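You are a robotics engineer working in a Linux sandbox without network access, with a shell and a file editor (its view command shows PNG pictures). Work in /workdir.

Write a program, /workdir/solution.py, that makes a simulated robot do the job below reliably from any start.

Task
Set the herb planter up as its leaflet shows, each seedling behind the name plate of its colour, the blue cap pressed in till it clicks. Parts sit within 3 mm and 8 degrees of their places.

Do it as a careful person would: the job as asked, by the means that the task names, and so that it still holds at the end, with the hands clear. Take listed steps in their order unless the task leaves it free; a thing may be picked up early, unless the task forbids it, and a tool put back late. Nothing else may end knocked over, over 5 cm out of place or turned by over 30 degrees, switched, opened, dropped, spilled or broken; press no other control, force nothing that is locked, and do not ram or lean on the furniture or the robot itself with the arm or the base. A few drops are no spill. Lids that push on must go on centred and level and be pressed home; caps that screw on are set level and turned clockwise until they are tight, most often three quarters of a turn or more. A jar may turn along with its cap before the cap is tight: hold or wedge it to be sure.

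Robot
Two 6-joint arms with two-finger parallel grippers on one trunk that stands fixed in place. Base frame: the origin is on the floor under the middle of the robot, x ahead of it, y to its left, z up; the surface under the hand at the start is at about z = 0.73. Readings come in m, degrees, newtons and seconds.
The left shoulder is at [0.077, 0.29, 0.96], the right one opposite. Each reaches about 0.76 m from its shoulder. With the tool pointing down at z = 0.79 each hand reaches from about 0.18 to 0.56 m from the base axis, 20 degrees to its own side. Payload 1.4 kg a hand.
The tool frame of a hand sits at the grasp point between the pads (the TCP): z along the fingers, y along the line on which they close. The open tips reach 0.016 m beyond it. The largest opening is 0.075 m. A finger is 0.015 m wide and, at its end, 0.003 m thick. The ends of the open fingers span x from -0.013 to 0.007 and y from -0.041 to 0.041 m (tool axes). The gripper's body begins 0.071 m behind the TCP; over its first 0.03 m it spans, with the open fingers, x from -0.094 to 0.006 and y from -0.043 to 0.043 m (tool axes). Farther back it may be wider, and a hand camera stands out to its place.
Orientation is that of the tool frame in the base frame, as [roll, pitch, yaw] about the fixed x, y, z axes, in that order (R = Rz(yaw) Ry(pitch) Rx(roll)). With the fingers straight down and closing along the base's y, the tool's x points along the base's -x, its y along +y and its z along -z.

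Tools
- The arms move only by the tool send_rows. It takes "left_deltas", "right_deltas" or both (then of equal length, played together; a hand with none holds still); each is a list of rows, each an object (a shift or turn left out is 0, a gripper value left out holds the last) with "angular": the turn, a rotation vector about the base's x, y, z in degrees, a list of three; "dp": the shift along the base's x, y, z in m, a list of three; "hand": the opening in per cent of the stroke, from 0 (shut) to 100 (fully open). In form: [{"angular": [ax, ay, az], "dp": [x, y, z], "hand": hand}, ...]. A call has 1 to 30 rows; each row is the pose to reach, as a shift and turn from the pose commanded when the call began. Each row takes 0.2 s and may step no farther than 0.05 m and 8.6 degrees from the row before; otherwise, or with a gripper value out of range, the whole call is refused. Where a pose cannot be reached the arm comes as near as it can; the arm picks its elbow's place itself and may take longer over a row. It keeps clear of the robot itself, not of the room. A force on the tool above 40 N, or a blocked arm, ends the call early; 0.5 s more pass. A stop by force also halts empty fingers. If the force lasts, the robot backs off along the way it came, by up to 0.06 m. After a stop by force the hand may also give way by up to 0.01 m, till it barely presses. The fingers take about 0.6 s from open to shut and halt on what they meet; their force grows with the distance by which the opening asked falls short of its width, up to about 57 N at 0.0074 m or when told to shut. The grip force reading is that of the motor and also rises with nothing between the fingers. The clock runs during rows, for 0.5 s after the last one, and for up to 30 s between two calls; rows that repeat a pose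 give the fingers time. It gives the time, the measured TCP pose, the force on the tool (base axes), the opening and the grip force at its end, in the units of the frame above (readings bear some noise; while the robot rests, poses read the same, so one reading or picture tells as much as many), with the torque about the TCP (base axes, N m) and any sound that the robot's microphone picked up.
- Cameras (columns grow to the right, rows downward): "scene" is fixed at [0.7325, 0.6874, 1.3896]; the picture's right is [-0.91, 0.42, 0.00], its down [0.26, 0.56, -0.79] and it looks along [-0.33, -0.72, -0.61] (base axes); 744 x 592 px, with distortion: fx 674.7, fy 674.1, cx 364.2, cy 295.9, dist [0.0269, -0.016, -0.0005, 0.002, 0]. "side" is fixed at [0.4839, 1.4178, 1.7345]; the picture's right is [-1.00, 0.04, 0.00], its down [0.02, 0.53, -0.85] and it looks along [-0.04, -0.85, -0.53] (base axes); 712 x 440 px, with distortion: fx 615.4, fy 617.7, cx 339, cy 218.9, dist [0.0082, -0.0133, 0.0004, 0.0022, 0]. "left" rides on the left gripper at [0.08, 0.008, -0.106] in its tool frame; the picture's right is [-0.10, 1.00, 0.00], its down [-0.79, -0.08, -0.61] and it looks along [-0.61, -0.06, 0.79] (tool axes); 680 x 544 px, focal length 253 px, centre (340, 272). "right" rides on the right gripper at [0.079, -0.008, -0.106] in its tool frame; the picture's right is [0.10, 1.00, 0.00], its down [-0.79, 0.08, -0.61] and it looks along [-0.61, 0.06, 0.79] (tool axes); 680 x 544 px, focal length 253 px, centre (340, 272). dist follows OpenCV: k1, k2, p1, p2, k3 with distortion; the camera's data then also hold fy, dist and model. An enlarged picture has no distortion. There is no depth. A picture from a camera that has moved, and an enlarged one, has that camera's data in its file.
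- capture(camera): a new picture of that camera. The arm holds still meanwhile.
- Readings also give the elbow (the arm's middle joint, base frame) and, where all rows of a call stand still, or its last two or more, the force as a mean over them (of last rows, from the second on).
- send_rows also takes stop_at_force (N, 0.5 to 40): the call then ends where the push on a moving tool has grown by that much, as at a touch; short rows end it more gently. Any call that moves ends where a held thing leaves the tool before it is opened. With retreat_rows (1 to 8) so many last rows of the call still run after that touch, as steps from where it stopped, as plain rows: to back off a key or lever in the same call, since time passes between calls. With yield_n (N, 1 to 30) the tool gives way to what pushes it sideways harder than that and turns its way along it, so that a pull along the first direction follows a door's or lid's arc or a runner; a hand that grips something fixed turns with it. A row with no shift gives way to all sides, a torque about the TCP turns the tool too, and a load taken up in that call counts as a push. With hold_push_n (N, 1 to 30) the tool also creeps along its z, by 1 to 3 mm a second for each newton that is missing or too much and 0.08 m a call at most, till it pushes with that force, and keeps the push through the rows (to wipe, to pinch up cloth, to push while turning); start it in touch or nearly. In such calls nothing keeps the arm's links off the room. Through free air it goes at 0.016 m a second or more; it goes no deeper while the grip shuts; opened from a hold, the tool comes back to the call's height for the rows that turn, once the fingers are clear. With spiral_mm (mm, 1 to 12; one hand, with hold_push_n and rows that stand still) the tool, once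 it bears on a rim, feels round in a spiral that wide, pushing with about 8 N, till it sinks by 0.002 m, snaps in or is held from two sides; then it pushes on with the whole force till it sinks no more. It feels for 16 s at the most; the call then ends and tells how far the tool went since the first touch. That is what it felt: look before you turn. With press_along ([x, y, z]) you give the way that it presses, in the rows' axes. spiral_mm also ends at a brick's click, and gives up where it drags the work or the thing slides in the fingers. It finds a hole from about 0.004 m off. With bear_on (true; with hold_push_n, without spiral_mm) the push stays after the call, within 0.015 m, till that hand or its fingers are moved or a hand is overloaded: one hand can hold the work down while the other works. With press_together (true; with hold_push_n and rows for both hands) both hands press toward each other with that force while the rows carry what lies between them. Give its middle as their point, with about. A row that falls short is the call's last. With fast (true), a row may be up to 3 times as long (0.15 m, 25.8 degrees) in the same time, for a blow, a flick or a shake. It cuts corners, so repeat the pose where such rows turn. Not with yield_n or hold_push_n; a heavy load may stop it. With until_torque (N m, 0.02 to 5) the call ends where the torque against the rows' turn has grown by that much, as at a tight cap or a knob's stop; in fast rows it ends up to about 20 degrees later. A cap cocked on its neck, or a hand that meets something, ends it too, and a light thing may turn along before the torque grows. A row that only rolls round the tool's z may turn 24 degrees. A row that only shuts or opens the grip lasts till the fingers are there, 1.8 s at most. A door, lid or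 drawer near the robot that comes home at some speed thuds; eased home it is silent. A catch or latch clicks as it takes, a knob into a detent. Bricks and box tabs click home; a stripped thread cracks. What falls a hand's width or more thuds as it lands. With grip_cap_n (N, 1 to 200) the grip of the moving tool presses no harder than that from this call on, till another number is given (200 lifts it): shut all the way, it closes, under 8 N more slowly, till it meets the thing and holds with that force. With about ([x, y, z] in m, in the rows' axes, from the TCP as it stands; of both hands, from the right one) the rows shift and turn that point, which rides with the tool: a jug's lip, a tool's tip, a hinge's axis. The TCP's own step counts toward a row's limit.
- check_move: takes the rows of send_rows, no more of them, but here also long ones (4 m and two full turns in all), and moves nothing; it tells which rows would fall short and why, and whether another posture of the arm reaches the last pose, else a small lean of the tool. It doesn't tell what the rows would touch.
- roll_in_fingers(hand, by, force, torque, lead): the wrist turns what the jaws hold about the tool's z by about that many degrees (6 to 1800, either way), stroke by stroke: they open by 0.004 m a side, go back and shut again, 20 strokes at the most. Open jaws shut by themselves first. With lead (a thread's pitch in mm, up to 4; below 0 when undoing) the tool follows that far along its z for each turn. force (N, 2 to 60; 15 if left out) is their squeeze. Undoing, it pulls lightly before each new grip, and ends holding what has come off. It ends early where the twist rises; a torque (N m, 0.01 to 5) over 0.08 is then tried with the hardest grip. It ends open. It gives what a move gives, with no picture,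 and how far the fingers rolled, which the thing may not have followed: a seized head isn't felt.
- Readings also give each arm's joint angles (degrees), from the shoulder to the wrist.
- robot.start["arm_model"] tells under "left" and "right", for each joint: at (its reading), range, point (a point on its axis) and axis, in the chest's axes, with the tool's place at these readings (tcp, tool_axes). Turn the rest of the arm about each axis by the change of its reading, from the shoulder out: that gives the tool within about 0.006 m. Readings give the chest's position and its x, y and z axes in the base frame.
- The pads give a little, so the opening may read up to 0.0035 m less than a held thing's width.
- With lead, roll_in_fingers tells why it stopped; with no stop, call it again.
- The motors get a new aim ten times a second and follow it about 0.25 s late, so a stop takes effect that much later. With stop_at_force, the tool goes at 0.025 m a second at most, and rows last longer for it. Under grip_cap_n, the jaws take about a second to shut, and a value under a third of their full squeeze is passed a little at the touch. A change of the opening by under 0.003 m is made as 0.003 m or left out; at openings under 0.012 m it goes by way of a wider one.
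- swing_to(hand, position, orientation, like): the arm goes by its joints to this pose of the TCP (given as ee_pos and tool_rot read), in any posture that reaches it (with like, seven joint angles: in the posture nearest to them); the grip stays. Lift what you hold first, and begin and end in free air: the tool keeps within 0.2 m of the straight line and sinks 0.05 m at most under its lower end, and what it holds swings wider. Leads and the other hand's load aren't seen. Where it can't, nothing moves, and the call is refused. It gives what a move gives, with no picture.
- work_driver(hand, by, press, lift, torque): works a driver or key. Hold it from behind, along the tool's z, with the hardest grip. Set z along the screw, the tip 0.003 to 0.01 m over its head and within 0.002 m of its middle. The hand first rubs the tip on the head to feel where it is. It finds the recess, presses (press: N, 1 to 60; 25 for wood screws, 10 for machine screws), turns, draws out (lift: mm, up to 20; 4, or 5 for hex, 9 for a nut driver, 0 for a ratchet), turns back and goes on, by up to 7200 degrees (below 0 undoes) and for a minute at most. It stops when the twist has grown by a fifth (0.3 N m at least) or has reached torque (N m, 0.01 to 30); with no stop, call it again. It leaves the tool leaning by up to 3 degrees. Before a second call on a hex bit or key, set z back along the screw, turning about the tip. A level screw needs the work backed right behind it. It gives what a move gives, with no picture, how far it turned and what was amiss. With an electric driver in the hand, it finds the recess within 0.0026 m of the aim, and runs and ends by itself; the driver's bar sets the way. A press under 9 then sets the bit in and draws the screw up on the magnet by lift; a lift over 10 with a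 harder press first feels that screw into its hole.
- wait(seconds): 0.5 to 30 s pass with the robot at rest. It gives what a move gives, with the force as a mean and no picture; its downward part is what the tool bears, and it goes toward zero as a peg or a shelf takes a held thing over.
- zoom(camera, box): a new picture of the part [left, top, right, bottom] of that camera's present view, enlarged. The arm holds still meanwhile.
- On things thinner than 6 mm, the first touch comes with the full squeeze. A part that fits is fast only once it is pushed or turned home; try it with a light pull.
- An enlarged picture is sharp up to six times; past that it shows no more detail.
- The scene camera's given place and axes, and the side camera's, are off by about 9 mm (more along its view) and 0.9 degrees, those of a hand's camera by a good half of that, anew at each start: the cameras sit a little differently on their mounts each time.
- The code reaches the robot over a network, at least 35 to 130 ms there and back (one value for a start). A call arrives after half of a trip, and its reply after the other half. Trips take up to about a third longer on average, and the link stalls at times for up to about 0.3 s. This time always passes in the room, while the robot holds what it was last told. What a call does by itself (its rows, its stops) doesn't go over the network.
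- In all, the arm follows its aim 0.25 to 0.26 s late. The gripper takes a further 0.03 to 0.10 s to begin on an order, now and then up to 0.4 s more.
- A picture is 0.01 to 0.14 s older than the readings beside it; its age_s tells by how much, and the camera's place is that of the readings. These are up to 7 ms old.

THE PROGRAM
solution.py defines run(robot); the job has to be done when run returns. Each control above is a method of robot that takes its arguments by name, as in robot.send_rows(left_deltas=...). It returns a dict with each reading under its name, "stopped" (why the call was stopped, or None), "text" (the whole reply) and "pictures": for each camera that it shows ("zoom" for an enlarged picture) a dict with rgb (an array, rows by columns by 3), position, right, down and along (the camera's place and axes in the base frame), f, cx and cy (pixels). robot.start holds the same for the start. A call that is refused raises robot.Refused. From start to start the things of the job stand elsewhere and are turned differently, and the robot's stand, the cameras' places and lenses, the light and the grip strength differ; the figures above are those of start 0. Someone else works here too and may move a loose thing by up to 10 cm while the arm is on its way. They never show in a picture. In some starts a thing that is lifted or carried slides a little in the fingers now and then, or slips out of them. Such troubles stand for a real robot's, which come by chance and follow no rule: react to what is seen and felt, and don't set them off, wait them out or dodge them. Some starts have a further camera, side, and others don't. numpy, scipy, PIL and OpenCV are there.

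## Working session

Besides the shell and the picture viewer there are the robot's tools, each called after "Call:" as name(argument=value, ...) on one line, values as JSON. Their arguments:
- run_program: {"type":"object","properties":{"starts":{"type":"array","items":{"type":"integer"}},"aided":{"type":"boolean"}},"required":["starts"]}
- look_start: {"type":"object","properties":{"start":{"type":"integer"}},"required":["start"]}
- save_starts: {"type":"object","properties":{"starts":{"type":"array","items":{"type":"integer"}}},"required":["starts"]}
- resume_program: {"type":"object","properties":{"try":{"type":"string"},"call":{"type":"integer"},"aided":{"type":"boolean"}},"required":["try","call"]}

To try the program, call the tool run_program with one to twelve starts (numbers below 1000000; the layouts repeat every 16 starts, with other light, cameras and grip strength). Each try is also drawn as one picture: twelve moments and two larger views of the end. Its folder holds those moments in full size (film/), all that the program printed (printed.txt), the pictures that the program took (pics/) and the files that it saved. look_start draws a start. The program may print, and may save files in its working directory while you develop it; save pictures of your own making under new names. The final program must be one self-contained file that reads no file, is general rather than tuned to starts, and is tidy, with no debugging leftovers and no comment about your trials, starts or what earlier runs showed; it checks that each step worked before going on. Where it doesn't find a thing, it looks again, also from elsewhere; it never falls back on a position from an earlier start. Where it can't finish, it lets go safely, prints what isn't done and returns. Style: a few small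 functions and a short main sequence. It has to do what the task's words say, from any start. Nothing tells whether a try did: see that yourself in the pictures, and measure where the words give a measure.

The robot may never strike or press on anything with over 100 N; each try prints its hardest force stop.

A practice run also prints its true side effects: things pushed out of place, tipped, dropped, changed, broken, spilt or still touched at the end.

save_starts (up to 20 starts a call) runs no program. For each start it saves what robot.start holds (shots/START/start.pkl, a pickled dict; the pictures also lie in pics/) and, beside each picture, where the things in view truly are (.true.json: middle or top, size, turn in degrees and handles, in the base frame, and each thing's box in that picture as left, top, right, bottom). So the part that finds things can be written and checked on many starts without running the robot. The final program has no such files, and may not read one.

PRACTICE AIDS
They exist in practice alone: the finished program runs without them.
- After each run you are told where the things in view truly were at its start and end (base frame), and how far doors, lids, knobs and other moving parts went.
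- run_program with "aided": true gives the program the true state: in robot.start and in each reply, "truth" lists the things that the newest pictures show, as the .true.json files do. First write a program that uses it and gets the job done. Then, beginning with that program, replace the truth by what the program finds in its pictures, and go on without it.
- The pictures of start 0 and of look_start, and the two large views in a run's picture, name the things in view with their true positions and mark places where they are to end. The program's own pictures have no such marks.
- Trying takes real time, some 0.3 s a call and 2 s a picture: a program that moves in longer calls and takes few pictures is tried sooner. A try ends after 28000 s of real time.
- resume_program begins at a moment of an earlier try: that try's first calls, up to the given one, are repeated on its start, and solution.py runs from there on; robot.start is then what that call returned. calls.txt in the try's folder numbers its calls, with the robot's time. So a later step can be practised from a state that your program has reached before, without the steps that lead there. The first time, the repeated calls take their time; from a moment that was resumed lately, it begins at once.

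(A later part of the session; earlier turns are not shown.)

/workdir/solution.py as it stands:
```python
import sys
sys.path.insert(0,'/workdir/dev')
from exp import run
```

```bash
cd /workdir; cat dev/head.txt dev/p1_shapes.py dev/p5_find.py
```

```text
"""Sets up the herb planter in the leaflet's order: name plates, lid, cap, dipstick, cups and seedlings.

The parts are found by fitting their shapes to the cameras' pictures. The same fits tell where the hands
truly are, so each part is picked and placed by sight, eased into its seat by touch and looked at again.
"""
import itertools
from contextlib import contextmanager

import cv2
import numpy as np
from scipy.spatial.transform import Rotation

# ---------------------------------------------------------------- geometry (mm and degrees)

TABLE = 730.0


def pose(p=(0, 0, 0), R=np.eye(3)):
    T = np.eye(4)
    T[:3, :3], T[:3, 3] = R, p
    return T


def turn(*v):
    """Rotation matrix of a rotation vector."""
    return cv2.Rodrigues(np.radians(np.array(v, float)))[0]


def angles(R):
    """Rotation vector of a rotation matrix."""
    return Rotation.from_matrix(R[:3, :3]).as_rotvec(degrees=True)


def twist(x):
    return pose(x[:3], turn(*x[3:]))


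def untwist(T):
    return np.r_[T[:3, 3], angles(T)]


def inv(T):
    return pose(-T[:3, :3].T @ T[:3, 3], T[:3, :3].T)


def put(T, P):
    return P @ T[:3, :3].T + T[:3, 3]


def raised(T, dz):
    return pose((0, 0, dz)) @ T


def norm(v):
    return np.linalg.norm(v, axis=-1)


def grid(*axes):
    return np.array(list(itertools.product(*axes)), float)


def box_dist(P, lo, hi):
    q = np.maximum(np.array(lo, float) - P, P - np.array(hi, float))
    deepest = np.maximum(np.maximum(q[..., 0], q[..., 1]), q[..., 2])
    return norm(np.maximum(q, 0)) + np.minimum(deepest, 0)


def line(a, b, n):
    """n edge samples, each a point and its direction."""
    a, b = np.array(a, float), np.array(b, float)
    return np.hstack([a + (np.arange(n)[:, None] + .5) / n * (b - a), np.tile((b - a) / norm(b - a), (n, 1))])


def ring(r, z, x=0, n=28):
    a = np.arange(n) * 2 * np.pi / n
    return np.stack([x + r * np.cos(a), r * np.sin(a), z + 0 * a, -np.sin(a), np.cos(a), 0 * a], 1)


def rectangle(x0, x1, y0, y1, z, nx, ny, cut):
    return np.vstack([line((x0 + cut, y, z), (x1 - cut, y, z), nx) for y in (y0, y1)]
                     + [line((x, y0 + cut, z), (x, y1 - cut, z), ny) for x in (x0, x1)])


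def box_edges(lo, hi, n):
    return np.vstack([rectangle(lo[0], hi[0], lo[1], hi[1], z, n[0], n[1], .5) for z in (lo[2], hi[2])]
                     + [line((x, y, lo[2]), (x, y, hi[2]), n[2]) for x in (lo[0], hi[0]) for y in (lo[1], hi[1])])


def box_skin(lo, hi, step):
    P = grid(*[np.linspace(a, b, int(np.ceil((b - a) / step)) + 1) for a, b in zip(lo, hi)])
    return P[box_dist(P, lo, hi) > -1e-6]


# ---------------------------------------------------------------- the shapes of the kit
# A shape has bounds (lo, hi), a distance function, the edges seen from an eye and skin points.

CUP_X, CAP_X, STICK_X, SLOT_Y = (-92, -28, 36), 86, 116, -54
FLOOR_Z, SLOT_Z, RIM_Z, LID_Z = 8, 18, 62, (7.8, 16)


class Block:
    def __init__(self, lo, hi, samples=(10, 4, 6)):
        self.lo, self.hi = np.array(lo, float), np.array(hi, float)
        self.lines, self.skin = box_edges(lo, hi, samples), box_skin(lo, hi, 8)
        self.painted = grid(*[np.linspace(a, b, 7)[1:-1] for a, b in zip(lo[:2], hi[:2])], hi[2:])

    def dist(self, P):
        return box_dist(P, self.lo, self.hi)

    def edges(self, eye):
        return self.lines


class Lid(Block):
    HOLES = [(x, 21) for x in CUP_X] + [(CAP_X, 10.25), (STICK_X, 4.45)]

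    def __init__(self):
        super().__init__((-135, -29, LID_Z[0]), (135, 29, LID_Z[1]), (26, 8, 2))
        self.lines = np.vstack([self.lines] + [ring(r, z, x, 24) for x, r in self.HOLES for z in LID_Z])
        top = grid(np.arange(-131, 132, 9), (-25, -13, 0, 13, 25), [LID_Z[1]])
        self.painted = top[self.dist(top - (0, 0, 4)) < -2]

    def dist(self, P):
        holes = [r - np.hypot(P[..., 0] - x, P[..., 1]) for x, r in self.HOLES]
        return np.max([super().dist(P)] + holes, 0)


class Rack(Block):
    def __init__(self):
        super().__init__((-110, -20, 0), (110, 20, 16))
        self.lines = np.vstack([box_edges((-110, -20, 0), (110, 20, 6), (12, 4, 1))]
                               + [box_edges((-110, y, 6), (110, y + 9.2, 16), (12, 2, 2)) for y in (-11.9, 2.7)])
        self.painted = np.vstack([grid(range(-100, 101, 10), (-y, y), [z]) for y, z in ((7, 16), (16, 6))])

    def dist(self, P):
        folded = np.concatenate([np.abs(P[..., :2]), P[..., 2:]], -1)
        return np.minimum(box_dist(P, (-110, -20, 0), (110, 20, 6)), box_dist(folded, (-110, 2.7, 0), (110, 11.9, 16)))


class Trough:
    """Its origin lies under the middle of the tub; x runs to the right and y to the back."""
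    lo, hi = np.array([-140., -66, 0]), np.array([140., 38, RIM_Z])
    sharp = np.vstack([rectangle(-135, 135, -28, 28, FLOOR_Z, 20, 6, 6)]
                      + [rectangle(x - 26.6, x + 26.6, SLOT_Y - 6.8, SLOT_Y + 6.8, FLOOR_Z, 5, 3, .7) for x in CUP_X]
                      + [rectangle(x + s * 22.6, x + s * 26.6, SLOT_Y - 2.6, SLOT_Y + 2.6, SLOT_Z, 1, 4, 0)
                         for x in CUP_X for s in (-1, 1)])
    rounded = [(1.8, rectangle(-133, 133, -26.3, 26.3, RIM_Z - 1.8, 22, 10, 5)),
               (1.6, rectangle(-138.2, 138.2, -64.4, 36.5, FLOOR_Z - 1.6, 20, 12, 3)),
               (2, np.vstack([line((x, y, 12), (x, y, 57), 6) for x in (-132.3, 132.3) for y in (-25.5, 25.5)])),
               (.8, np.vstack([line((x - 21, SLOT_Y + y, SLOT_Z - .8), (x + 21, SLOT_Y + y, SLOT_Z - .8), 6)
                               for x in CUP_X for y in (-6, -3.4, 3.4, 6)]))]
    painted = np.vstack([grid(range(-120, 121, 20), (-28, -24.5, 24.5, 28), (25, 48)),
                         grid(range(-120, 121, 20), (-38, 0), [FLOOR_Z])])

    def dist(self, P):
        tub = np.maximum(box_dist(P, (-132.8, -25.8, 0), (132.8, 25.8, RIM_Z - 2.3)) - 2,
                         -box_dist(P, (-131.5, -24.8, FLOOR_Z), (131.5, 24.8, 200)))
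        Q = P - (0, SLOT_Y, 0)
        Q[..., 0] -= CUP_X[1] + 64 * np.clip(np.round((Q[..., 0] - CUP_X[1]) / 64), -1, 1)
        slots = np.maximum(box_dist(Q, (-26.6, -6.6, 0), (26.6, 6.6, SLOT_Z - .2)),
                           -box_dist(Q, (-22.6, -2.7, FLOOR_Z), (22.6, 2.7, 200)))
        return np.min([tub, slots, box_dist(P, (-138, -64, 2), (138, 36, FLOOR_Z - 2)) - 2], 0)

    def edges(self, eye):
        found = [self.sharp]
        for radius, cores in self.rounded:
            side = np.cross(cores[:, 3:], eye - cores[:, :3])
            side = np.pad(radius * side / norm(side)[:, None], ((0, 0), (0, 3)))
            found += [cores + side, cores - side]
        return np.vstack(found)


class Lathe:
    """A round part, from its profile of (radius, height) and the rings that show as edges."""

    def __init__(self, profile, rings, bore=None, plant=None, painted_from=0):
        self.profile, self.bore, self.plant = np.array(profile, float), bore, plant
        r, self.top = self.profile[:, 0].max(), profile[-1][1]
        self.lo, self.hi = np.array([-r, -r, 0]), np.array([r, r, plant or self.top])
        self.lines = np.vstack([ring(*c) for c in rings])
        heights = np.linspace(0, self.top, int(self.top / 5) + 2)
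        self.skin = np.vstack([ring(self.radius(z), z, n=14)[:, :3] for z in heights]
                              + [ring(r / 2, self.top, n=6)[:, :3]] * (not plant))
        self.painted = self.skin[self.skin[:, 2] >= painted_from]

    def radius(self, z):
        return np.interp(z, self.profile[:, 1], self.profile[:, 0])

    def dist(self, P):
        r, z = np.hypot(P[..., 0], P[..., 1]), P[..., 2]
        d = np.maximum(r - self.radius(z), np.maximum(-z, z - self.top))
        if self.bore:
            d = np.maximum(d, np.minimum(self.bore - r, z - 3))
        if self.plant:
            d = np.minimum(d, np.maximum(r - 13, np.maximum(self.top - z, z - self.plant)))
        return d

    def edges(self, eye):
        found, bearing = [self.lines], np.arctan2(eye[1], eye[0])
        for (r0, z0), (r1, z1) in zip(self.profile, self.profile[1:]):
            if z1 - z0 > 3:
                half = np.arccos(np.clip((r0 + (r1 - r0) / (z1 - z0) * (eye[2] - z0)) / max(norm(eye[:2]), 1), -1, 1))
                found += [line((r0 * np.cos(a), r0 * np.sin(a), z0), (r1 * np.cos(a), r1 * np.sin(a), z1),
                               int((z1 - z0) / 2.5) + 2) for a in (bearing - half, bearing + half)]
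        return np.vstack(found)


FINGER = [(15.5, -4, 3), (8, -9, 3.7), (0, -16, 5.1), (-10, -23, 6.9), (-20, -29, 10), (-32, -38, 15), (-45, -47, 21), (-57, -75, 25)]


class Hand:
    """Fingers, gripper body and wrist in the tool frame, at a given opening."""
    lo, hi = np.array([-100., -65, -190]), np.array([10., 65, 16])

    bulk = np.vstack([grid(np.linspace(-94, 7, 9), np.linspace(-45, 45, 8), [-68]),
                      *[rectangle(-94, 7, -45, 45, z, 7, 6, 0)[:, :3] for z in (-84, -100)],
                      line((7, 0, -115), (70, 0, -115), 5)[:, :3],
                      put(pose((87, 0, -116), turn(0, -37.6, 0)), box_skin((-12, -20, -12), (12, 20, 12), 14)),
                      *[ring(36, z, -44, 10)[:, :3] for z in (-125, -160, -200)]])

    def __init__(self, gap):
        self.half = gap / 2
        self.fingers = np.array([(x, s * (self.half + y), z) for s in (-1, 1) for z, back, thick in FINGER
                                 for x in np.linspace(back, 7, 3 + int(-back / 18)) for y in (0, thick)])
        self.skin = np.vstack([self.fingers, self.bulk])

    def dist(self, P):
        x, y, z = P[..., 0], np.abs(P[..., 1]) - self.half, P[..., 2]
        finger = np.max([x - 6.5, np.interp(z, (-65, -45, -20, 0, 13), (-94, -46.4, -28.8, -15.9, -4.2)) - x,
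                         -y, y - np.interp(z, (-55, -14, 13), (24.8, 7.6, 2.7)), z - 13.1, -75 - z], 0)
        wrist = np.maximum(np.hypot(x + 44, P[..., 1]) - 31, np.abs(z + 140) - 50)
        return np.min([finger, wrist, box_dist(P, (-94, -46, -100), (7, 46, -61))], 0)

    def edges(self, eye):
        found = []
        for s in (-1, 1):
            outer = [(6.5, s * (self.half + t), z) for t, z in ((0, 13.1), (2.7, 13.1), (7.55, -14), (21, -46))]
            inner = [(x, s * self.half, z) for x, z in ((6.5, 13.1), (-4.2, 13.1), (-15.9, 0), (-28.8, -20))]
            found += [line(a, b, int(norm(np.subtract(a, b)) / 2.2) + 1)
                      for path in (outer, inner) for a, b in zip(path, path[1:])]
        return np.vstack(found)


TROUGH, LID, RACK = Trough(), Lid(), Rack()
PLATE = Block((-22, -2, 0), (22, 2, 36), (10, 4, 8))
STAND = Block((-20, -20, 0), (20, 20, 28), (6, 6, 5))
CUP = Lathe([(16.2, 0), (19, 20), (19.3, 36.3), (25.5, 36.31), (25.5, 44)],
            [(16.2, 0), (25.5, 36.3), (25.5, 44), (18.3, 44)], bore=17.5)
POT = Lathe([(13, 0), (16, 36.7), (16, 52.7)], [(13, 0), (16, 52.7)], plant=85)
CAP = Lathe([(9.3, 0), (9.9, 1.5), (9.9, 8), (13.4, 8.01), (13.4, 18.8), (12.3, 20)],
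            [(9.3, 0), (13.4, 8), (13.4, 18.8), (12.3, 20)])
STICK = Lathe([(4, 0), (4, 53.8), (8, 53.81), (8, 66.5), (6.5, 68)], [(8, 53.8), (8, 66.5), (6.5, 68)],
              painted_from=54)
from p4_arm import *
# ---------------------------------------------------------------- finding things on the table

HERBS = {"basil": "purple", "chives": "green", "thyme": "yellow"}
LEAFLET = [[f"{herb} plate" for herb in HERBS], ["lid"], ["cap"], ["dipstick"], ["cup 1", "cup 2", "cup 3"],
           [f"{herb} seedling" for herb in HERBS]]
# For each kind of part: how deep it goes into its seat and its play there.
DEPTH = {PLATE: 10, LID: 7.2, CAP: 6.7, STICK: 52, CUP: 35.8, POT: 40}
PLAY = {PLATE: .6, LID: 1, CAP: .3, STICK: .7, CUP: 2, POT: 2.3}
SETTLED = np.array([1, 1, .5, .5, .5, 1])  # the slack of a part that has been seen in its seat
MIDDLE = np.array([470, 0, 750.])


class Thing(Body):
    """A thing of the kit. A part has a holder that it goes on, and its seat's mouth there."""

    def __init__(self, name, shape, colour, holder=None, mouth=None):
        super().__init__(None, shape, name=name, colour=colour)
        self.holder, self.seat, self.troubles = holder, holder and raised(pose(mouth), -DEPTH[shape]), 0

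    @property
    def home(self):
        return self.holder.world @ self.seat


def new_kit():
    """The things by name, in the order in which they are looked for."""
    trough = Thing("trough", TROUGH, "cream")
    lid = Thing("lid", LID, "wood", trough, (0, 0, RIM_Z))
    cups = [Thing(f"cup {k + 1}", CUP, "black", lid, (x, 0, LID_Z[1])) for k, x in enumerate(CUP_X)]
    things = [trough, lid, Thing("rack", RACK, "wood"), Thing("cap", CAP, "blue", lid, (CAP_X, 0, LID_Z[1])),
              Thing("dipstick", STICK, "red", lid, (STICK_X, 0, LID_Z[1])), Thing("dipstick block", STAND, "wood"), *cups,
              *[Thing(f"{herb} seedling", POT, HERBS[herb], cup, (0, 0, CUP.top)) for herb, cup in zip(HERBS, cups)],
              *[Thing(f"{herb} plate", PLATE, HERBS[herb], trough, (x, SLOT_Y, SLOT_Z)) for herb, x in zip(HERBS, CUP_X)]]
    return {thing.name: thing for thing in things}


def table_slack(shape, shift=2):
    return shift * np.array([1, 1, 0, 0, 0, 0 if isinstance(shape, Lathe) else 70 / norm(shape.hi[:2] + 40)])


def seat_slack(shape):
    return np.array([1.5, .6, 3, 3, 7, 1] if shape is PLATE else [PLAY[shape]] * 2 + [3, 3, 3, 1])


def places(body, kit, known):
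    """Where such a thing can stand: rough poses, each with the shifts to try from it and their step."""
    rack, stick = kit["rack"], kit["dipstick"]
    if body.shape is PLATE:
        return [(raised(rack.world, 6), grid(range(-90, 91, 4), [0], [0]) @ rack.world[:3, :3].T, 4)] * (rack in known)
    if body.shape is STAND:
        return [(pose((*stick.world[:2, 3], TABLE), turn(0, 0, spin)), np.zeros((1, 3)), 4)
                for spin in range(0, 90, 10)] * (stick in known)
    spins, step = {TROUGH: (360, 9), LID: (360, 9), RACK: (180, 9)}.get(body.shape, (1, 4.5))
    shifts = grid(*[np.arange(-90, 90, step)] * 2, [0])
    middles = list(grid(range(220, 761, 180), range(-360, 361, 180), [TABLE + 6 * (body.shape is STICK)]))
    middles += [body.home[:3, 3]] if body.shape is LID and body.T is not None and body.holder in known else []
    return [(pose(middle, turn(0, 0, spin)), shifts, step) for middle in middles for spin in range(0, spins, 8)]


def scan(views, body, places, known):
    """The likeliest poses of the thing, from a coarse look at every place."""
    found = []
    for body.T, shifts, step in places:
        scores = []
        for view in views:
            back = inv(view.camera.world)
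            Q, kinds = marks(view, body, None, 60)
            level = int(np.clip(np.log2(step * view.f / norm(put(back, body.T[:3, 3]))) - .5, 0, 4))
            evidence = view.evidence((Q + (shifts @ back[:3, :3].T)[:, None]).astype(np.float32), kinds, level)
            scores.append(np.sqrt(evidence[:, kinds < 8].mean(1) * (evidence[:, kinds >= 8].mean(1) + .02)))
        score = np.mean(scores, 0)
        found += [(score[k], pose(shifts[k]) @ body.T) for k in np.argsort(-score)[:3000 // len(places)]]
    picked = []
    for _, T in sorted(found, key=lambda entry: -entry[0]):
        if len(picked) < 8 and all(norm(T[:3, 3] - U[:3, 3]) > 25 or T[:3, 0] @ U[:3, 0] < .9 for U in picked):
            picked += [] if taken(body, T, known) else [T]
    return picked


def rate(views, body, others):
    """The thing's certainty when each camera may give a little."""
    pairs = [(view, body) for view in views]
    with keeping(pairs):
        fit(pairs, others, (3, 2))
        return certainty(views, body, others)


def taken(body, T, known):
    """Whether the middle of the thing, at the pose T, would lie within another one."""
    middle = put(T, (body.shape.lo + body.shape.hi) / 2)
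    return any(box_dist(put(inv(b.world), middle), b.shape.lo, b.shape.hi) < 4
               for b in known if b.shape is not STICK and body not in b.chain())


def in_seat(views, part, known):
    """Whether the part shows at its seat. It is then left there, in the pose that fits best."""
    part.T, part.parent, part.slack = part.seat, part.holder, seat_slack(part.shape)
    refind(views, part, part, part.slack, known)
    part.slack = np.minimum(part.slack, SETTLED)
    log("seat", part.name, rate(views, part, known))  #dbg
    return rate(views, part, known) > .8


def find(views, body, kit, known):
    """Look for a thing at its seat and all over the table, and add it to the known ones if it is there."""
    if body.T is not None and body.holder in known and in_seat(views, body, known):
        return known.append(body)
    best, body.parent = (.84 if body.shape is POT else .7, None), None  # jars can look much like pots
    tried = []  #dbg
    for body.T in scan(views, body, places(body, kit, known), known):
        body.slack = table_slack(body.shape, 6)
        search([(view, body) for view in views], body, known)
        sure = rate(views, body, known)
        tried.append(f"{sure:.2f}@{body.T[0, 3]:.0f},{body.T[1, 3]:.0f}")  #dbg
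        if sure > best[0] and not taken(body, body.T, known):
            best = sure, body.T
        if best[0] > .9:
            break
    log("find", body.name, len(views), best[0], *tried)  #dbg
    if best[1] is not None:
        body.T, body.slack = best[1], table_slack(body.shape)
        known.append(body)


def adjust(views, known, anchors, shift=None):
    """Fit the cameras and all known things together. With a shift, things may move that far on the table."""
    slacks = {body: body.slack for body in known}
    for body in known:
        body.slack = table_slack(body.shape, shift) if shift else body.slack
    fit([(view, b) for view in views for b in known if not b.held], known, (4, 3, 3, 2, 2), anchors=anchors)
    for body, slack in slacks.items():
        body.slack = slack


def take_stock(sights, kit, known):
    """Bring the known things up to date from one new view of each eye."""
    first, anchors, views = not known, {eye.mover: eye.mover.T for eye, _ in sights}, []
    for eye, view in sights:
        if not known or eye.doubt <= 2 or eye.register(view, 1 + first):
            views.append(view)
            adjust(views, known, anchors, 40 * first)
        for body in kit.values():
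            if first and len(known) < 7 and body not in known:
                find(views, body, kit, known)
                adjust(views, known, anchors, 40)
    for body in [b for b in kit.values() if not b.held]:
        if body in known and not any(b.name and b not in known for b in body.chain()):
            least = .8 if body.shape in (TROUGH, LID) else .6  # long things also fit partly where they are not
            if certainty(views, body, known) < least + .1:
                refind(views, body, body, 2 * body.slack, known)
            if not certainty(views, body, known) < least:
                continue
        if body in known:
            log("lost", body.name, certainty(views, body, known))  #dbg
            known.remove(body)
        find(views, body, kit, known)
    adjust(views, known, anchors, 10 * first)
    for eye, view in sights:
        if view in views and known:
            eye.trust()
    snap(eye, views)  #dbg
```

```bash
cd /workdir; cat dev/p2_fit.py; cat dev/exp.py dev/devlog.py tmp/build.py
```

```text
from p1_shapes import *
from devlog import log  #dbg
# ---------------------------------------------------------------- fitting shapes to pictures


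class Body:
    """A thing, hand or camera: a pose on the table or on a parent body, and how far a fit may shift it."""

    def __init__(self, T, shape=None, parent=None, slack=0, name="", colour=None):
        self.T, self.shape, self.parent, self.name, self.colour = T, shape, parent, name, colour
        self.slack = np.zeros(6) + slack

    def chain(self):
        return [self] + (self.parent.chain() if self.parent else [])

    @property
    def world(self):
        return self.parent.world @ self.T if self.parent else self.T

    @property
    def held(self):
        return any(isinstance(b.shape, Hand) for b in self.chain())

    def attach(self, parent):
        self.T, self.parent = inv(parent.world) @ self.world if parent else self.world, parent


class View:
    """A picture without distortion, the camera that took it, and the bodies that may hide things in it."""

    def __init__(self, picture, camera=None, hiders=(), white=None):
        self.rgb, self.f = picture["rgb"], picture["f"]
        self.centre = np.array([picture["cx"], picture["cy"]]) - .5
        if "dist" in picture:
            K = np.array([[self.f, 0, self.centre[0]], [0, self.f, self.centre[1]], [0, 0, 1]])
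            lens = K.copy()
            lens[1, 1] = picture["fy"]
            self.rgb = cv2.undistort(self.rgb, lens, np.array(picture["dist"]), None, K)
        self.size = np.array(self.rgb.shape[1::-1])
        self.soft = cv2.GaussianBlur(self.rgb.astype(np.float32), (0, 0), .8) + 25
        self.camera, self.hiders = camera or Body(camera_pose(picture)), list(hiders)
        self.white, self.pyramid = table_colour(self.rgb) if white is None else white, []

    def maps(self, level):
        """Evidence for edges in eight directions and for each colour, halved in size `level` times."""
        if not self.pyramid:
            self.pyramid.append(np.array(edge_maps(np.log(self.soft)) + colour_maps(self.rgb / self.white)))
        while len(self.pyramid) <= level:
            self.pyramid.append(np.array([cv2.pyrDown(m) for m in self.pyramid[-1]]))
        self.pyramid[level][:, [0, -1]] = self.pyramid[level][:, :, [0, -1]] = 0
        return self.pyramid[level]

    def evidence(self, Q, kinds, level):
        """What the maps of these kinds hold where the camera sees the points Q."""
        maps, uv = self.maps(level), self.pixels(Q)
        u, v = np.moveaxis(np.clip(uv / 2 ** level + .5, 0, np.array(maps.shape[:0:-1]) - 1).astype(int), -1, 0)
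        return np.minimum(maps[kinds, v, u] * np.where(kinds < 8, 1.4 ** level, 1), 1)

    def pixels(self, Q):
        return Q[..., :2] / np.maximum(Q[..., 2:], 1) * self.f + self.centre

    def project(self, P):
        return self.pixels(put(inv(self.camera.world), P))

    def inside(self, uv, border=4):
        return (uv > border).all(-1) & (uv < self.size - 1 - border).all(-1)


HUES = {"purple": (268, 30, .17), "green": (135, 40, .15), "yellow": (50, 10, .33), "blue": (218, 16, .22),
        "red": (357, 16, .28), "wood": (31, 10, .2), "cream": (50, 30, .035)}
COLOURS = [*HUES, "black"]


def table_colour(rgb):
    pixels = rgb[::4, ::4].reshape(-1, 3)
    return np.median(pixels[pixels.min(1) >= np.percentile(pixels.min(1), 85)], 0).astype(np.float32)


def colour_maps(balanced):
    hue, sat, value = cv2.split(cv2.cvtColor(cv2.GaussianBlur(balanced, (0, 0), .8), cv2.COLOR_RGB2HSV))
    maps = [np.clip(3 - 2.5 * np.abs((hue - h + 180) % 360 - 180) / width, 0, 1) * np.clip(2.5 * sat / s - 2, 0, 1)
            for h, width, s in HUES.values()]
    maps[-1] *= np.clip((.24 - sat) * 15, 0, 1)
    return maps + [np.clip((.46 - value) * 8, 0, 1) * np.clip((.42 - sat) * 8, 0, 1)]


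def edge_maps(log):
    gx, gy = cv2.Sobel(log, -1, 1, 0) / 8, cv2.Sobel(log, -1, 0, 1) / 8
    xx, xy, yy = (cv2.GaussianBlur(cv2.transform(m, np.ones((1, 3))), (0, 0), .7) for m in (gx * gx, gx * gy, gy * gy))
    strength, direction = np.sqrt(xx + yy), np.arctan2(2 * xy, xx - yy)
    crest = np.clip((strength - .008) * 40, 0, 1) * np.clip(3 * strength / (cv2.dilate(strength, np.ones((5, 5))) + 1e-6) - 1.5, 0, 1)
    return [crest * np.clip(2.2 * np.cos(direction - k * np.pi / 4) - 1, 0, 1) for k in range(8)]


def camera_pose(picture):
    axes = np.array([picture["right"], picture["down"], picture["along"]]).T
    return pose(1000 * np.array(picture["position"]), Rotation.from_matrix(axes).as_matrix())


def hidden(P, eye, shape, margin):
    """Which points the shape hides from the eye, all in the shape's frame."""
    length = norm(eye - P)
    ray = (eye - P) / length[:, None] + 1e-9
    cuts = np.stack([(shape.lo - 2 - P) / ray, (shape.hi + 2 - P) / ray])
    t, end = np.maximum(cuts.min(0).max(1), 1.), np.minimum(cuts.max(0).min(1), length - 5)
    result, live = np.zeros(len(P), bool), np.flatnonzero(t < end)
    while len(live):
        steps = t[live, None] + np.arange(12) * 1.3
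        d = shape.dist(P[live, None] + steps[..., None] * ray[live, None])
        result[live] = ((d < np.minimum(margin, .4 * steps - 1.5).clip(-.25)) & (steps < end[live, None])).any(1)
        t[live] = steps[:, -1] + np.maximum(1.3, .7 * d[:, -1])
        live = live[~result[live] & (t[live] < end[live])]
    return result


def in_sight(view, body, P, others):
    """Which of the body's points show in the view; without others, just which of them face the camera."""
    eye, W = view.camera.world[:3, 3], put(body.world, P)
    if others is None:
        return ~hidden(P, put(inv(body.world), eye), body.shape, -.25)
    seen = view.inside(view.project(W)) & (put(inv(view.camera.world), W)[:, 2] > 20)
    for other in [body] + [b for b in [*view.hiders, *others] if b is not body]:
        back = inv(other.world)
        if seen.any():
            seen[seen] = ~hidden(put(back, W[seen]), put(back, eye), other.shape, -.25 if other is body else 1.2)
    return seen


def edge_samples(view, body):
    """The body's edge points in the camera frame, their pixels and the edges' normals in the picture."""
    T = inv(view.camera.world) @ body.world
    E = body.shape.edges(inv(T)[:3, 3])
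    Q = put(T, E[:, :3])
    uv = view.pixels(Q)
    along = view.pixels(Q + E[:, 3:] @ T[:3, :3].T) - uv
    return E[:, :3], Q, uv, along[:, ::-1] * (1, -1) / (norm(along)[:, None] + 1e-9)


def find_edges(view, uv, normal, reach):
    """The offset of the likeliest edge along each normal, and how clear it is."""
    s = np.arange(-reach - 1, reach + 1.01, .5)
    profile = 0
    for k in (-2.4, -1.2, 0, 1.2, 2.4):
        at = (uv[:, None] + s[:, None] * normal[:, None] + k * normal[:, None, ::-1] * (1, -1)).astype(np.float32)
        profile += cv2.remap(view.soft, at[..., 0], at[..., 1], cv2.INTER_CUBIC, borderMode=cv2.BORDER_REPLICATE)
    g, s = norm((profile[:, 2:] - profile[:, :-2]) / profile.mean(1, keepdims=True)), s[2:-2]
    a, b, c = g[:, :-2], g[:, 1:-1], g[:, 2:]
    merit = ((b >= a) & (b > c)) * np.sqrt(np.minimum(b, .25)) * np.exp(-(s / reach) ** 2)
    best = np.arange(len(uv)), merit.argmax(1)
    a, b, c = a[best], b[best], c[best]
    offset = s[best[1]] + .25 * np.clip((a - c) / np.minimum(a - 2 * b + c, -1e-9), -1, 1)
    return offset, np.clip((b - .015) / .05, 0, 1) * (merit[best] > 0)


def pixel_slopes(view, body, Q, normal, free):
    """How each edge sample moves along its normal as the free bodies shift and turn."""
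    pull = view.f / Q[:, 2:] * np.c_[normal, -(normal * Q[:, :2]).sum(1) / Q[:, 2]]
    J = np.zeros((len(Q), len(free), 6))
    for k, b in enumerate(free):
        sign = (b in body.chain()) - (b in view.camera.chain())
        if sign:
            T = inv(b.world) @ view.camera.world
            local = pull @ T[:3, :3].T
            J[:, k] = sign * np.c_[local, np.radians(np.cross(put(T, Q), local))]
    return J.reshape(len(Q), -1)


@contextmanager
def keeping(pairs, *kept):
    """Of the bodies that these (view, body) pairs hang on, all but the kept ones go back to where they were."""
    poses = {b: b.T for view, body in pairs for b in view.camera.chain() + body.chain() if b not in kept}
    yield
    for b, T in poses.items():
        b.T = T


def fit(pairs, others=(), reaches=(8, 5, 3, 2, 2), kept=None, anchors=None):
    """Shift every body that has slack until the edges of the (view, body) pairs lie on those of the pictures.

    If some are named as kept, the rest go back to where they were. Slack counts from a body's anchor, if it has one.
    """
    free = list({id(b): b for v, body in pairs for b in v.camera.chain() + body.chain() if b.slack.any()}.values())
    origin, stiffness = [(anchors or {}).get(b, b.T) for b in free], np.maximum(np.ravel([b.slack for b in free]), 1e-4) ** -2.
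    seen = {}
    for round_, reach in enumerate(reaches):
        rows = {}
        for k, (view, body) in enumerate(pairs):
            P, Q, uv, normal = edge_samples(view, body)
            if round_ in (0, len(reaches) - 2):
                seen[k] = in_sight(view, body, P, others)
            if seen[k].any():
                Q, uv, normal = Q[seen[k]], uv[seen[k]], normal[seen[k]]
                rows[k] = (pixel_slopes(view, body, Q, normal, free), *find_edges(view, uv, normal, reach))
        if not rows or not free:
            break
        J, offset, clear = (np.concatenate(column) for column in zip(*rows.values()))
        x, dx = np.ravel([untwist(inv(T) @ b.T) for T, b in zip(origin, free)]), np.zeros(J.shape[1])
        for sharpness in (2, 2.4, 2.8, 3.2, 3.6):
            w = clear / (1 + ((offset - J @ dx) * sharpness / reach) ** 2) ** 2 / max(1, reach / 3) ** 2
            dx = np.linalg.solve(J.T @ (J * w[:, None]) + np.diag(stiffness), J.T @ (w * offset) - stiffness * x)
        for b, step in zip(free, dx.reshape(-1, 6)):
            b.T = b.T @ twist(step)
    for b, T in zip(free, origin):
        b.T = b.T if kept is None or b in kept else T


def agreement(views, body, others):
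    """How well the body's edges lie on those of the pictures: about 1 if it is there, under 0.4 if not, NaN unseen."""
    hits = []
    for view in views:
        P, Q, uv, normal = edge_samples(view, body)
        seen = in_sight(view, body, P, others)
        if seen.any():
            near = np.clip(.45 * view.f / Q[seen, 2], 1.2, 2.6)
            offset, clear = find_edges(view, uv[seen], normal[seen], 2 + int(near.mean() > 1.6))
            hits += list((np.abs(offset) < near) * clear)
    return sum(hits) / (len(hits) + 2) / (.6 if body.shape is TROUGH else .9) if len(hits) > 7 else np.nan


def certainty(views, body, others):
    """How surely the thing is there, going by its edges and its colour in the two views that show it best."""
    scores = []
    for view in views:
        P = body.shape.painted[in_sight(view, body, body.shape.painted, others)]
        if len(P) > max(3, len(body.shape.painted) / 12):
            paint = view.evidence(put(inv(view.camera.world) @ body.world, P), 8 + COLOURS.index(body.colour), 0)
            scores.append(agreement([view], body, others) * min(1, .25 + 1.3 * paint.mean() ** .5))
    scores = sorted(score for score in scores if score >= 0)
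    return np.mean(scores[-2:]) - .1 * (len(scores) < min(2, len(views))) if scores else np.nan


def marks(view, body, others, most):
    """Points of the body that show, in the camera frame, with the kind of evidence that each should meet."""
    P, Q, _, normal = edge_samples(view, body)
    kinds = np.round(np.arctan2(normal[:, 1], normal[:, 0]) * 8 / np.pi).astype(int) % 8
    found = [(Q, kinds, in_sight(view, body, P, others))]
    if body.colour:
        P = body.shape.painted
        found.append((put(inv(view.camera.world) @ body.world, P), np.full(len(P), 8 + COLOURS.index(body.colour)),
                      in_sight(view, body, P, others)))
    picks = [np.flatnonzero(seen) for _, _, seen in found]
    picks = [k[np.linspace(0, len(k) - 1, min(len(k), n)).astype(int)] for k, n in zip(picks, (most, most // 2))]
    return (np.concatenate([column[i][k] for column, k in zip(found, picks)]) for i in (0, 1))


def twists(X):
    T = np.tile(np.eye(4), (len(X), 1, 1))
    T[:, :3, :3], T[:, :3, 3] = Rotation.from_rotvec(X[:, 3:], degrees=True).as_matrix(), X[:, :3]
    return T


def shifted(view, mover, Q, changes):
    """The camera-frame points Q after each of these changes to the mover."""
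    A = inv(view.camera.world) @ mover.world
    T = (A @ (np.linalg.inv(changes) if mover in view.camera.chain() else changes) @ inv(A)).astype(np.float32)
    return Q.astype(np.float32) @ T[:, :3, :3].transpose(0, 2, 1) + T[:, None, :3, 3]


def search(pairs, mover, others=()):
    """Shift one body, well beyond its slack, to where the pairs agree best with their pictures, coarse to fine."""
    found = [(view, *marks(view, body, others, 400 // len(pairs) + 20)) for view, body in pairs]
    found = [entry for entry in found if len(entry[1])]
    if not found:
        return
    probes = twists(np.vstack([np.zeros(6), np.diag(mover.slack) / 10]))
    moves = np.hstack([view.pixels(shifted(view, mover, Q, probes)).reshape(7, -1) for view, Q, _ in found])
    metric = 100 * (moves[1:] - moves[0]) @ (moves[1:] - moves[0]).T / moves.shape[1]
    top = int(np.clip(np.log2(np.sqrt(np.trace(metric))) - .5, 1, 4))
    random = np.random.default_rng(0)
    X = random.normal(size=(2000, 6)) * random.uniform(.3, 1.8, (2000, 1)) * (mover.slack > 0)
    for level in [*np.repeat(range(top, 0, -1), 2), 0, 0]:
        changes = twists(X * mover.slack)
        score = np.hstack([view.evidence(shifted(view, mover, Q, changes), kinds, level) for view, Q, kinds in found])
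        X = X[np.argsort(.002 * (X ** 2).sum(1) - score.mean(1))[:30]]
        steps = random.multivariate_normal(np.zeros(6), np.linalg.inv(metric * 3 / 4 ** level + 2 * np.eye(6)), 600)
        X = np.vstack([X, np.tile(X, (20, 1)) + steps * (mover.slack > 0)])
    mover.T = mover.T @ twist(X[0] * mover.slack)


def best_of(tries):
    return max(tries, key=lambda entry: entry[0])[1]


def showing(views, body, others, count=3):
    """The body's mean agreement in the views that show it best; 0 where none shows it."""
    scores = sorted(score for score in (agreement([view], body, others) for view in views) if score >= 0)
    return np.mean(scores[-count:] or 0)


def refind(views, body, mover, slack, others):
    """Search for a better pose of the body by shifting the mover, and keep it if it is clearly better."""
    pairs, kept, tries = [(view, body) for view in views], mover.slack, []
    for wide in (False, True):
        mover.slack = slack if wide else kept
        if wide:
            search(pairs, mover, others)
        fit(pairs, others, (4, 3, 2), [mover])
        tries.append((np.nan_to_num(agreement(views, body, others)) - .08 * wide, mover.T))
    log("refind", body.name, tries[0][0], tries[1][0] + .08, untwist(inv(tries[0][1]) @ tries[1][1]))  #dbg
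    mover.T, mover.slack = best_of(tries), kept


def realign(views, trough, others):
    """A fit of the trough can be off by a wall's thickness along its length, so try it from both sides too."""
    pairs, tries = [(view, b) for view in views for b in others if trough in b.chain()], []
    for shift in (0, -4, 4):
        with keeping(pairs):
            trough.T = start = trough.T @ pose((shift, 0, 0))
            fit(pairs, others, (3, 2))
            tries.append((showing(views, trough, others, len(views)) - .02 * bool(shift), start))
    log("realign", np.array([100 * t[0] for t in tries]).round(), quiet=tries[0][0] > max(t[0] for t in tries[1:]) + .04)  #dbg
    trough.T = best_of(tries)
import p6_job,devlog,os,re,traceback
def run(robot):
    try:
        if os.path.exists('/workdir/dev/limit.txt'):
            keep=eval(open('/workdir/dev/limit.txt').read())
            p6_job.LEAFLET[:]=[s for k,s in enumerate(p6_job.LEAFLET) if k in keep]
        if os.path.exists('/workdir/dev/resume.txt'):
            path=open('/workdir/dev/resume.txt').read().strip(); r=devlog.Counting(robot,int(re.findall(r'cp(\d+)',path)[0]))
            p6_job.main(devlog.restore(path,r))
        else: p6_job.run(devlog.Counting(robot))
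    except Exception:
        devlog.log(traceback.format_exc()); raise
import sys,numpy as np,cv2,time
np.set_printoptions(suppress=True,precision=1,linewidth=200)
_N=[0]; _F=[None]; T0=time.time()
def fmt(v): return f'{v:.2f}' if isinstance(v,(float,np.floating)) else str(v)
def log(*a,quiet=False):
    if quiet: return
    if _F[0] is None: _F[0]=open('log.txt','w')
    print(f'[{_N[0]} {time.time()-T0:.0f}s]',*map(fmt,a),file=_F[0],flush=True)
def brief(r):
    keep=[l for l in r['text'].split('\n') if not any(k in l for k in ('_ee_pos','_tool_rot','joint angles','_elbow','chest','_torque','clock','finger_gap','grasp_force','wrist_force','mean force','joints allow','stops so far'))]
    return ' | '.join(keep)[:300]
def odd(r,options):
    if 'hold_push_n' not in options and (r['stopped'] or brief(r)): log('  !',r['stopped'],brief(r),[k for k in r if 'sound' in k])
def snap(arm,views):
    import dbg
    _N[0]+=1
    cv2.imwrite(f'o{_N[0]:03d}.jpg',montage([dbg.draw(v,arm.things,others=arm.things) for v in views]))
def montage(ims):
    ims=[cv2.copyMakeBorder(i[:544,:700],0,max(0,544-i.shape[0]),0,max(0,700-i.shape[1]),0) for i in ims]
    if len(ims)>4: ims=ims[1:]
    if len(ims)==3: ims.append(ims[0]*0)
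    return np.hstack(ims) if len(ims)<3 else np.vstack([np.hstack(ims[:2]),np.hstack(ims[2:4])])
import pickle
class Counting:
    def __init__(self,robot,n=0): self._r,self.n,self.start,self.Refused=robot,n,robot.start,robot.Refused
    def __getattr__(self,k):
        f=getattr(self._r,k)
        def g(**kw):
            self.n+=1; return f(**kw)
        return g
def _shared():
    import p1_shapes as p
    return {k:getattr(p,k) for k in 'TROUGH LID RACK PLATE STAND CUP POT CAP STICK'.split()}
def checkpoint(job,name):
    r=job.arms[0].robot; sh={id(v):k for k,v in _shared().items()}; sh[id(r)]='robot'
    if getattr(checkpoint,'n',None)==r.n: return
    checkpoint.n=r.n
    class P(pickle.Pickler):
        def persistent_id(self,o): return sh.get(id(o))
    for e in job.eyes: e.goal=None; e.wide.pyramid=[]; e.wide.soft=None; e.wide.rgb=None
    with open(f'cp{r.n}.pkl','wb') as f: P(f).dump(job)
    log('--- call',r.n,name)
def restore(path,robot):
    sh=_shared(); sh['robot']=robot
    class U(pickle.Unpickler):
        def persistent_load(self,k): return sh[k]
    return U(open(path,'rb')).load()
import re,sys
out=[]
for f in 'p1_shapes p2_fit p3_reach p4_arm p5_find p6_job'.split():
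    L=[l for l in open(f'/workdir/dev/{f}.py').read().split('\n') if not l.rstrip().endswith('#dbg') and not re.match(r'from p\d_',l)]
    out.append('\n'.join(L).strip('\n'))
head=open('/workdir/dev/head.txt').read()
open(sys.argv[1] if len(sys.argv)>1 else '/workdir/solution.py','w').write(head+'\n\n\n'.join(out)+'\n')
```

```bash
cd /workdir; rm dev/limit.txt; cp solution.py tmp/stub.py; python3 tmp/build.py; wc solution.py; python3 -m pyflakes solution.py 2>&1 | head
```

```text
 1463  9654 71248 solution.py
python3.13: No module named pyflakes
```

Call:
run_program(starts=[177,178])

```text
start 177: the program ran to its end; ended at 264 s after 245 calls; force stops 0; side effects: none; picture: runs/042_start177/film.png
truly, at the start (base frame, m): planter lid middle [0.686, 0.042, 0.738], turned 134.0 degrees; growing cup middle [0.226, 0.096, 0.752], turned -73.0 degrees; basil seedling middle [0.63, -0.11, 0.772], turned -76.0 degrees; basil name plate middle [0.4, -0.103, 0.754], turned -57.0 degrees; growing cup middle [0.303, 0.157, 0.752], turned -87.0 degrees; chives seedling middle [0.722, -0.089, 0.772], turned -65.0 degrees; chives name plate middle [0.319, 0.024, 0.754], turned -57.0 degrees; growing cup middle [0.461, 0.215, 0.752], turned -85.0 degrees; thyme seedling middle [0.57, -0.162, 0.772], turned -67.0 degrees; thyme name plate middle [0.36, -0.039, 0.754], turned -57.0 degrees; dipstick middle [0.497, -0.14, 0.77], turned -22.0 degrees; filler cap middle [0.512, -0.232, 0.74], turned -10.0 degrees; lemon jar middle [0.212, 0.29, 0.753], turned -45.0 degrees; plum jar middle [0.152, 0.23, 0.753], turned -63.0 degrees; label rack middle [0.36, -0.039, 0.738], turned -57.0 degrees; fig jar middle [0.272, 0.35, 0.753], turned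 -27.0 degrees
truly, at the end (base frame, m): planter lid middle [0.655, 0.093, 0.738], turned 134.0 degrees; growing cup middle [0.226, 0.096, 0.752], turned -73.0 degrees; basil seedling middle [0.63, -0.11, 0.772], turned -76.0 degrees; basil name plate middle [0.391, 0.042, 0.756], turned -45.0 degrees; growing cup middle [0.303, 0.157, 0.752], turned -87.0 degrees; chives seedling middle [0.722, -0.089, 0.772], turned -65.0 degrees; chives name plate middle [0.436, -0.004, 0.756], turned -45.0 degrees; growing cup middle [0.461, 0.215, 0.752], turned -85.0 degrees; thyme seedling middle [0.57, -0.162, 0.772], turned -67.0 degrees; thyme name plate middle [0.482, -0.049, 0.756], turned -45.0 degrees; dipstick middle [0.497, -0.14, 0.77], turned -22.0 degrees; filler cap middle [0.512, -0.232, 0.74], turned -10.0 degrees; address label middle [0.332, 0.46, 0.805], turned -45.0 degrees; fig jar middle [0.272, 0.35, 0.753], turned -27.0 degrees; lemon jar middle [0.212, 0.29, 0.753], turned -45.0 degrees; label feeder middle [0.351, 0.478, 0.767], turned -45.0 degrees
Looking again, as the lid is not where it was.
Looking again, as the lid is out of reach.
Looking again, as the lid is out of reach.
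Looking again, as the lid is out of reach.
Looking again, as the lid is out of reach.
Looking again, as the lid is out of reach.
Looking again, as the lid is out of reach.
Looking again, as the lid is out of reach.
Looking again, as the lid is out of reach.
Looking again, as the lid is out of reach.
Not seen in place: lid, cap, dipstick, cup 1, cup 2, cup 3, basil seedling, chives seedling, thyme seedling.

start 178: the program ran to its end; ended at 579 s after 600 calls; force stops 0; side effects: none; picture: runs/042_start178/film.png
truly, at the start (base frame, m): planter lid middle [0.548, -0.139, 0.738], turned -150.0 degrees; growing cup middle [0.605, 0.104, 0.752], turned -69.0 degrees; basil seedling middle [0.355, -0.177, 0.772], turned 2.0 degrees; basil name plate middle [0.346, 0.056, 0.754], turned -132.0 degrees; growing cup middle [0.733, 0.061, 0.752], turned -33.0 degrees; chives seedling middle [0.314, -0.237, 0.772], turned -131.0 degrees; chives name plate middle [0.445, 0.169, 0.754], turned -132.0 degrees; growing cup middle [0.727, 0.159, 0.752], turned 47.0 degrees; thyme seedling middle [0.274, -0.188, 0.772], turned -122.0 degrees; thyme name plate middle [0.396, 0.113, 0.754], turned -132.0 degrees; dipstick middle [0.275, 0.0, 0.77], turned -147.0 degrees; filler cap middle [0.224, -0.044, 0.74], turned 78.0 degrees; label rack middle [0.396, 0.113, 0.738], turned -132.0 degrees; dipstick block middle [0.275, 0.0, 0.744], turned -147.0 degrees; planter trough middle [0.464, -0.026, 0.761], turned -135.0 degrees; wooden tray middle [0.17, -0.339, 0.747], turned -135.0 degrees
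truly, at the end (base frame, m): planter lid middle [0.474, -0.035, 0.793], turned -135.0 degrees; growing cup middle [0.449, -0.061, 0.787], turned -103.0 degrees; basil seedling middle [0.539, 0.029, 0.811], turned 38.0 degrees; basil name plate middle [0.501, 0.067, 0.756], turned -135.0 degrees; growing cup middle [0.538, 0.029, 0.787], turned -38.0 degrees; chives seedling middle [0.495, -0.015, 0.811], turned -133.0 degrees; chives name plate middle [0.455, 0.022, 0.756], turned -135.0 degrees; growing cup middle [0.494, -0.015, 0.787], turned 59.0 degrees; thyme seedling middle [0.45, -0.06, 0.811], turned -131.0 degrees; thyme name plate middle [0.41, -0.024, 0.756], turned -135.0 degrees; dipstick middle [0.393, -0.117, 0.783], turned -171.0 degrees; filler cap middle [0.413, -0.096, 0.804], turned -144.0 degrees; wooden tray middle [0.17, -0.339, 0.747], turned -135.0 degrees; label rack middle [0.397, 0.112, 0.738], turned -131.0 degrees; dipstick block middle [0.278, 0.002, 0.744], turned -147.0 degrees; planter trough middle [0.464, -0.026, 0.761], turned -135.0 degrees
The planter is set up.
```

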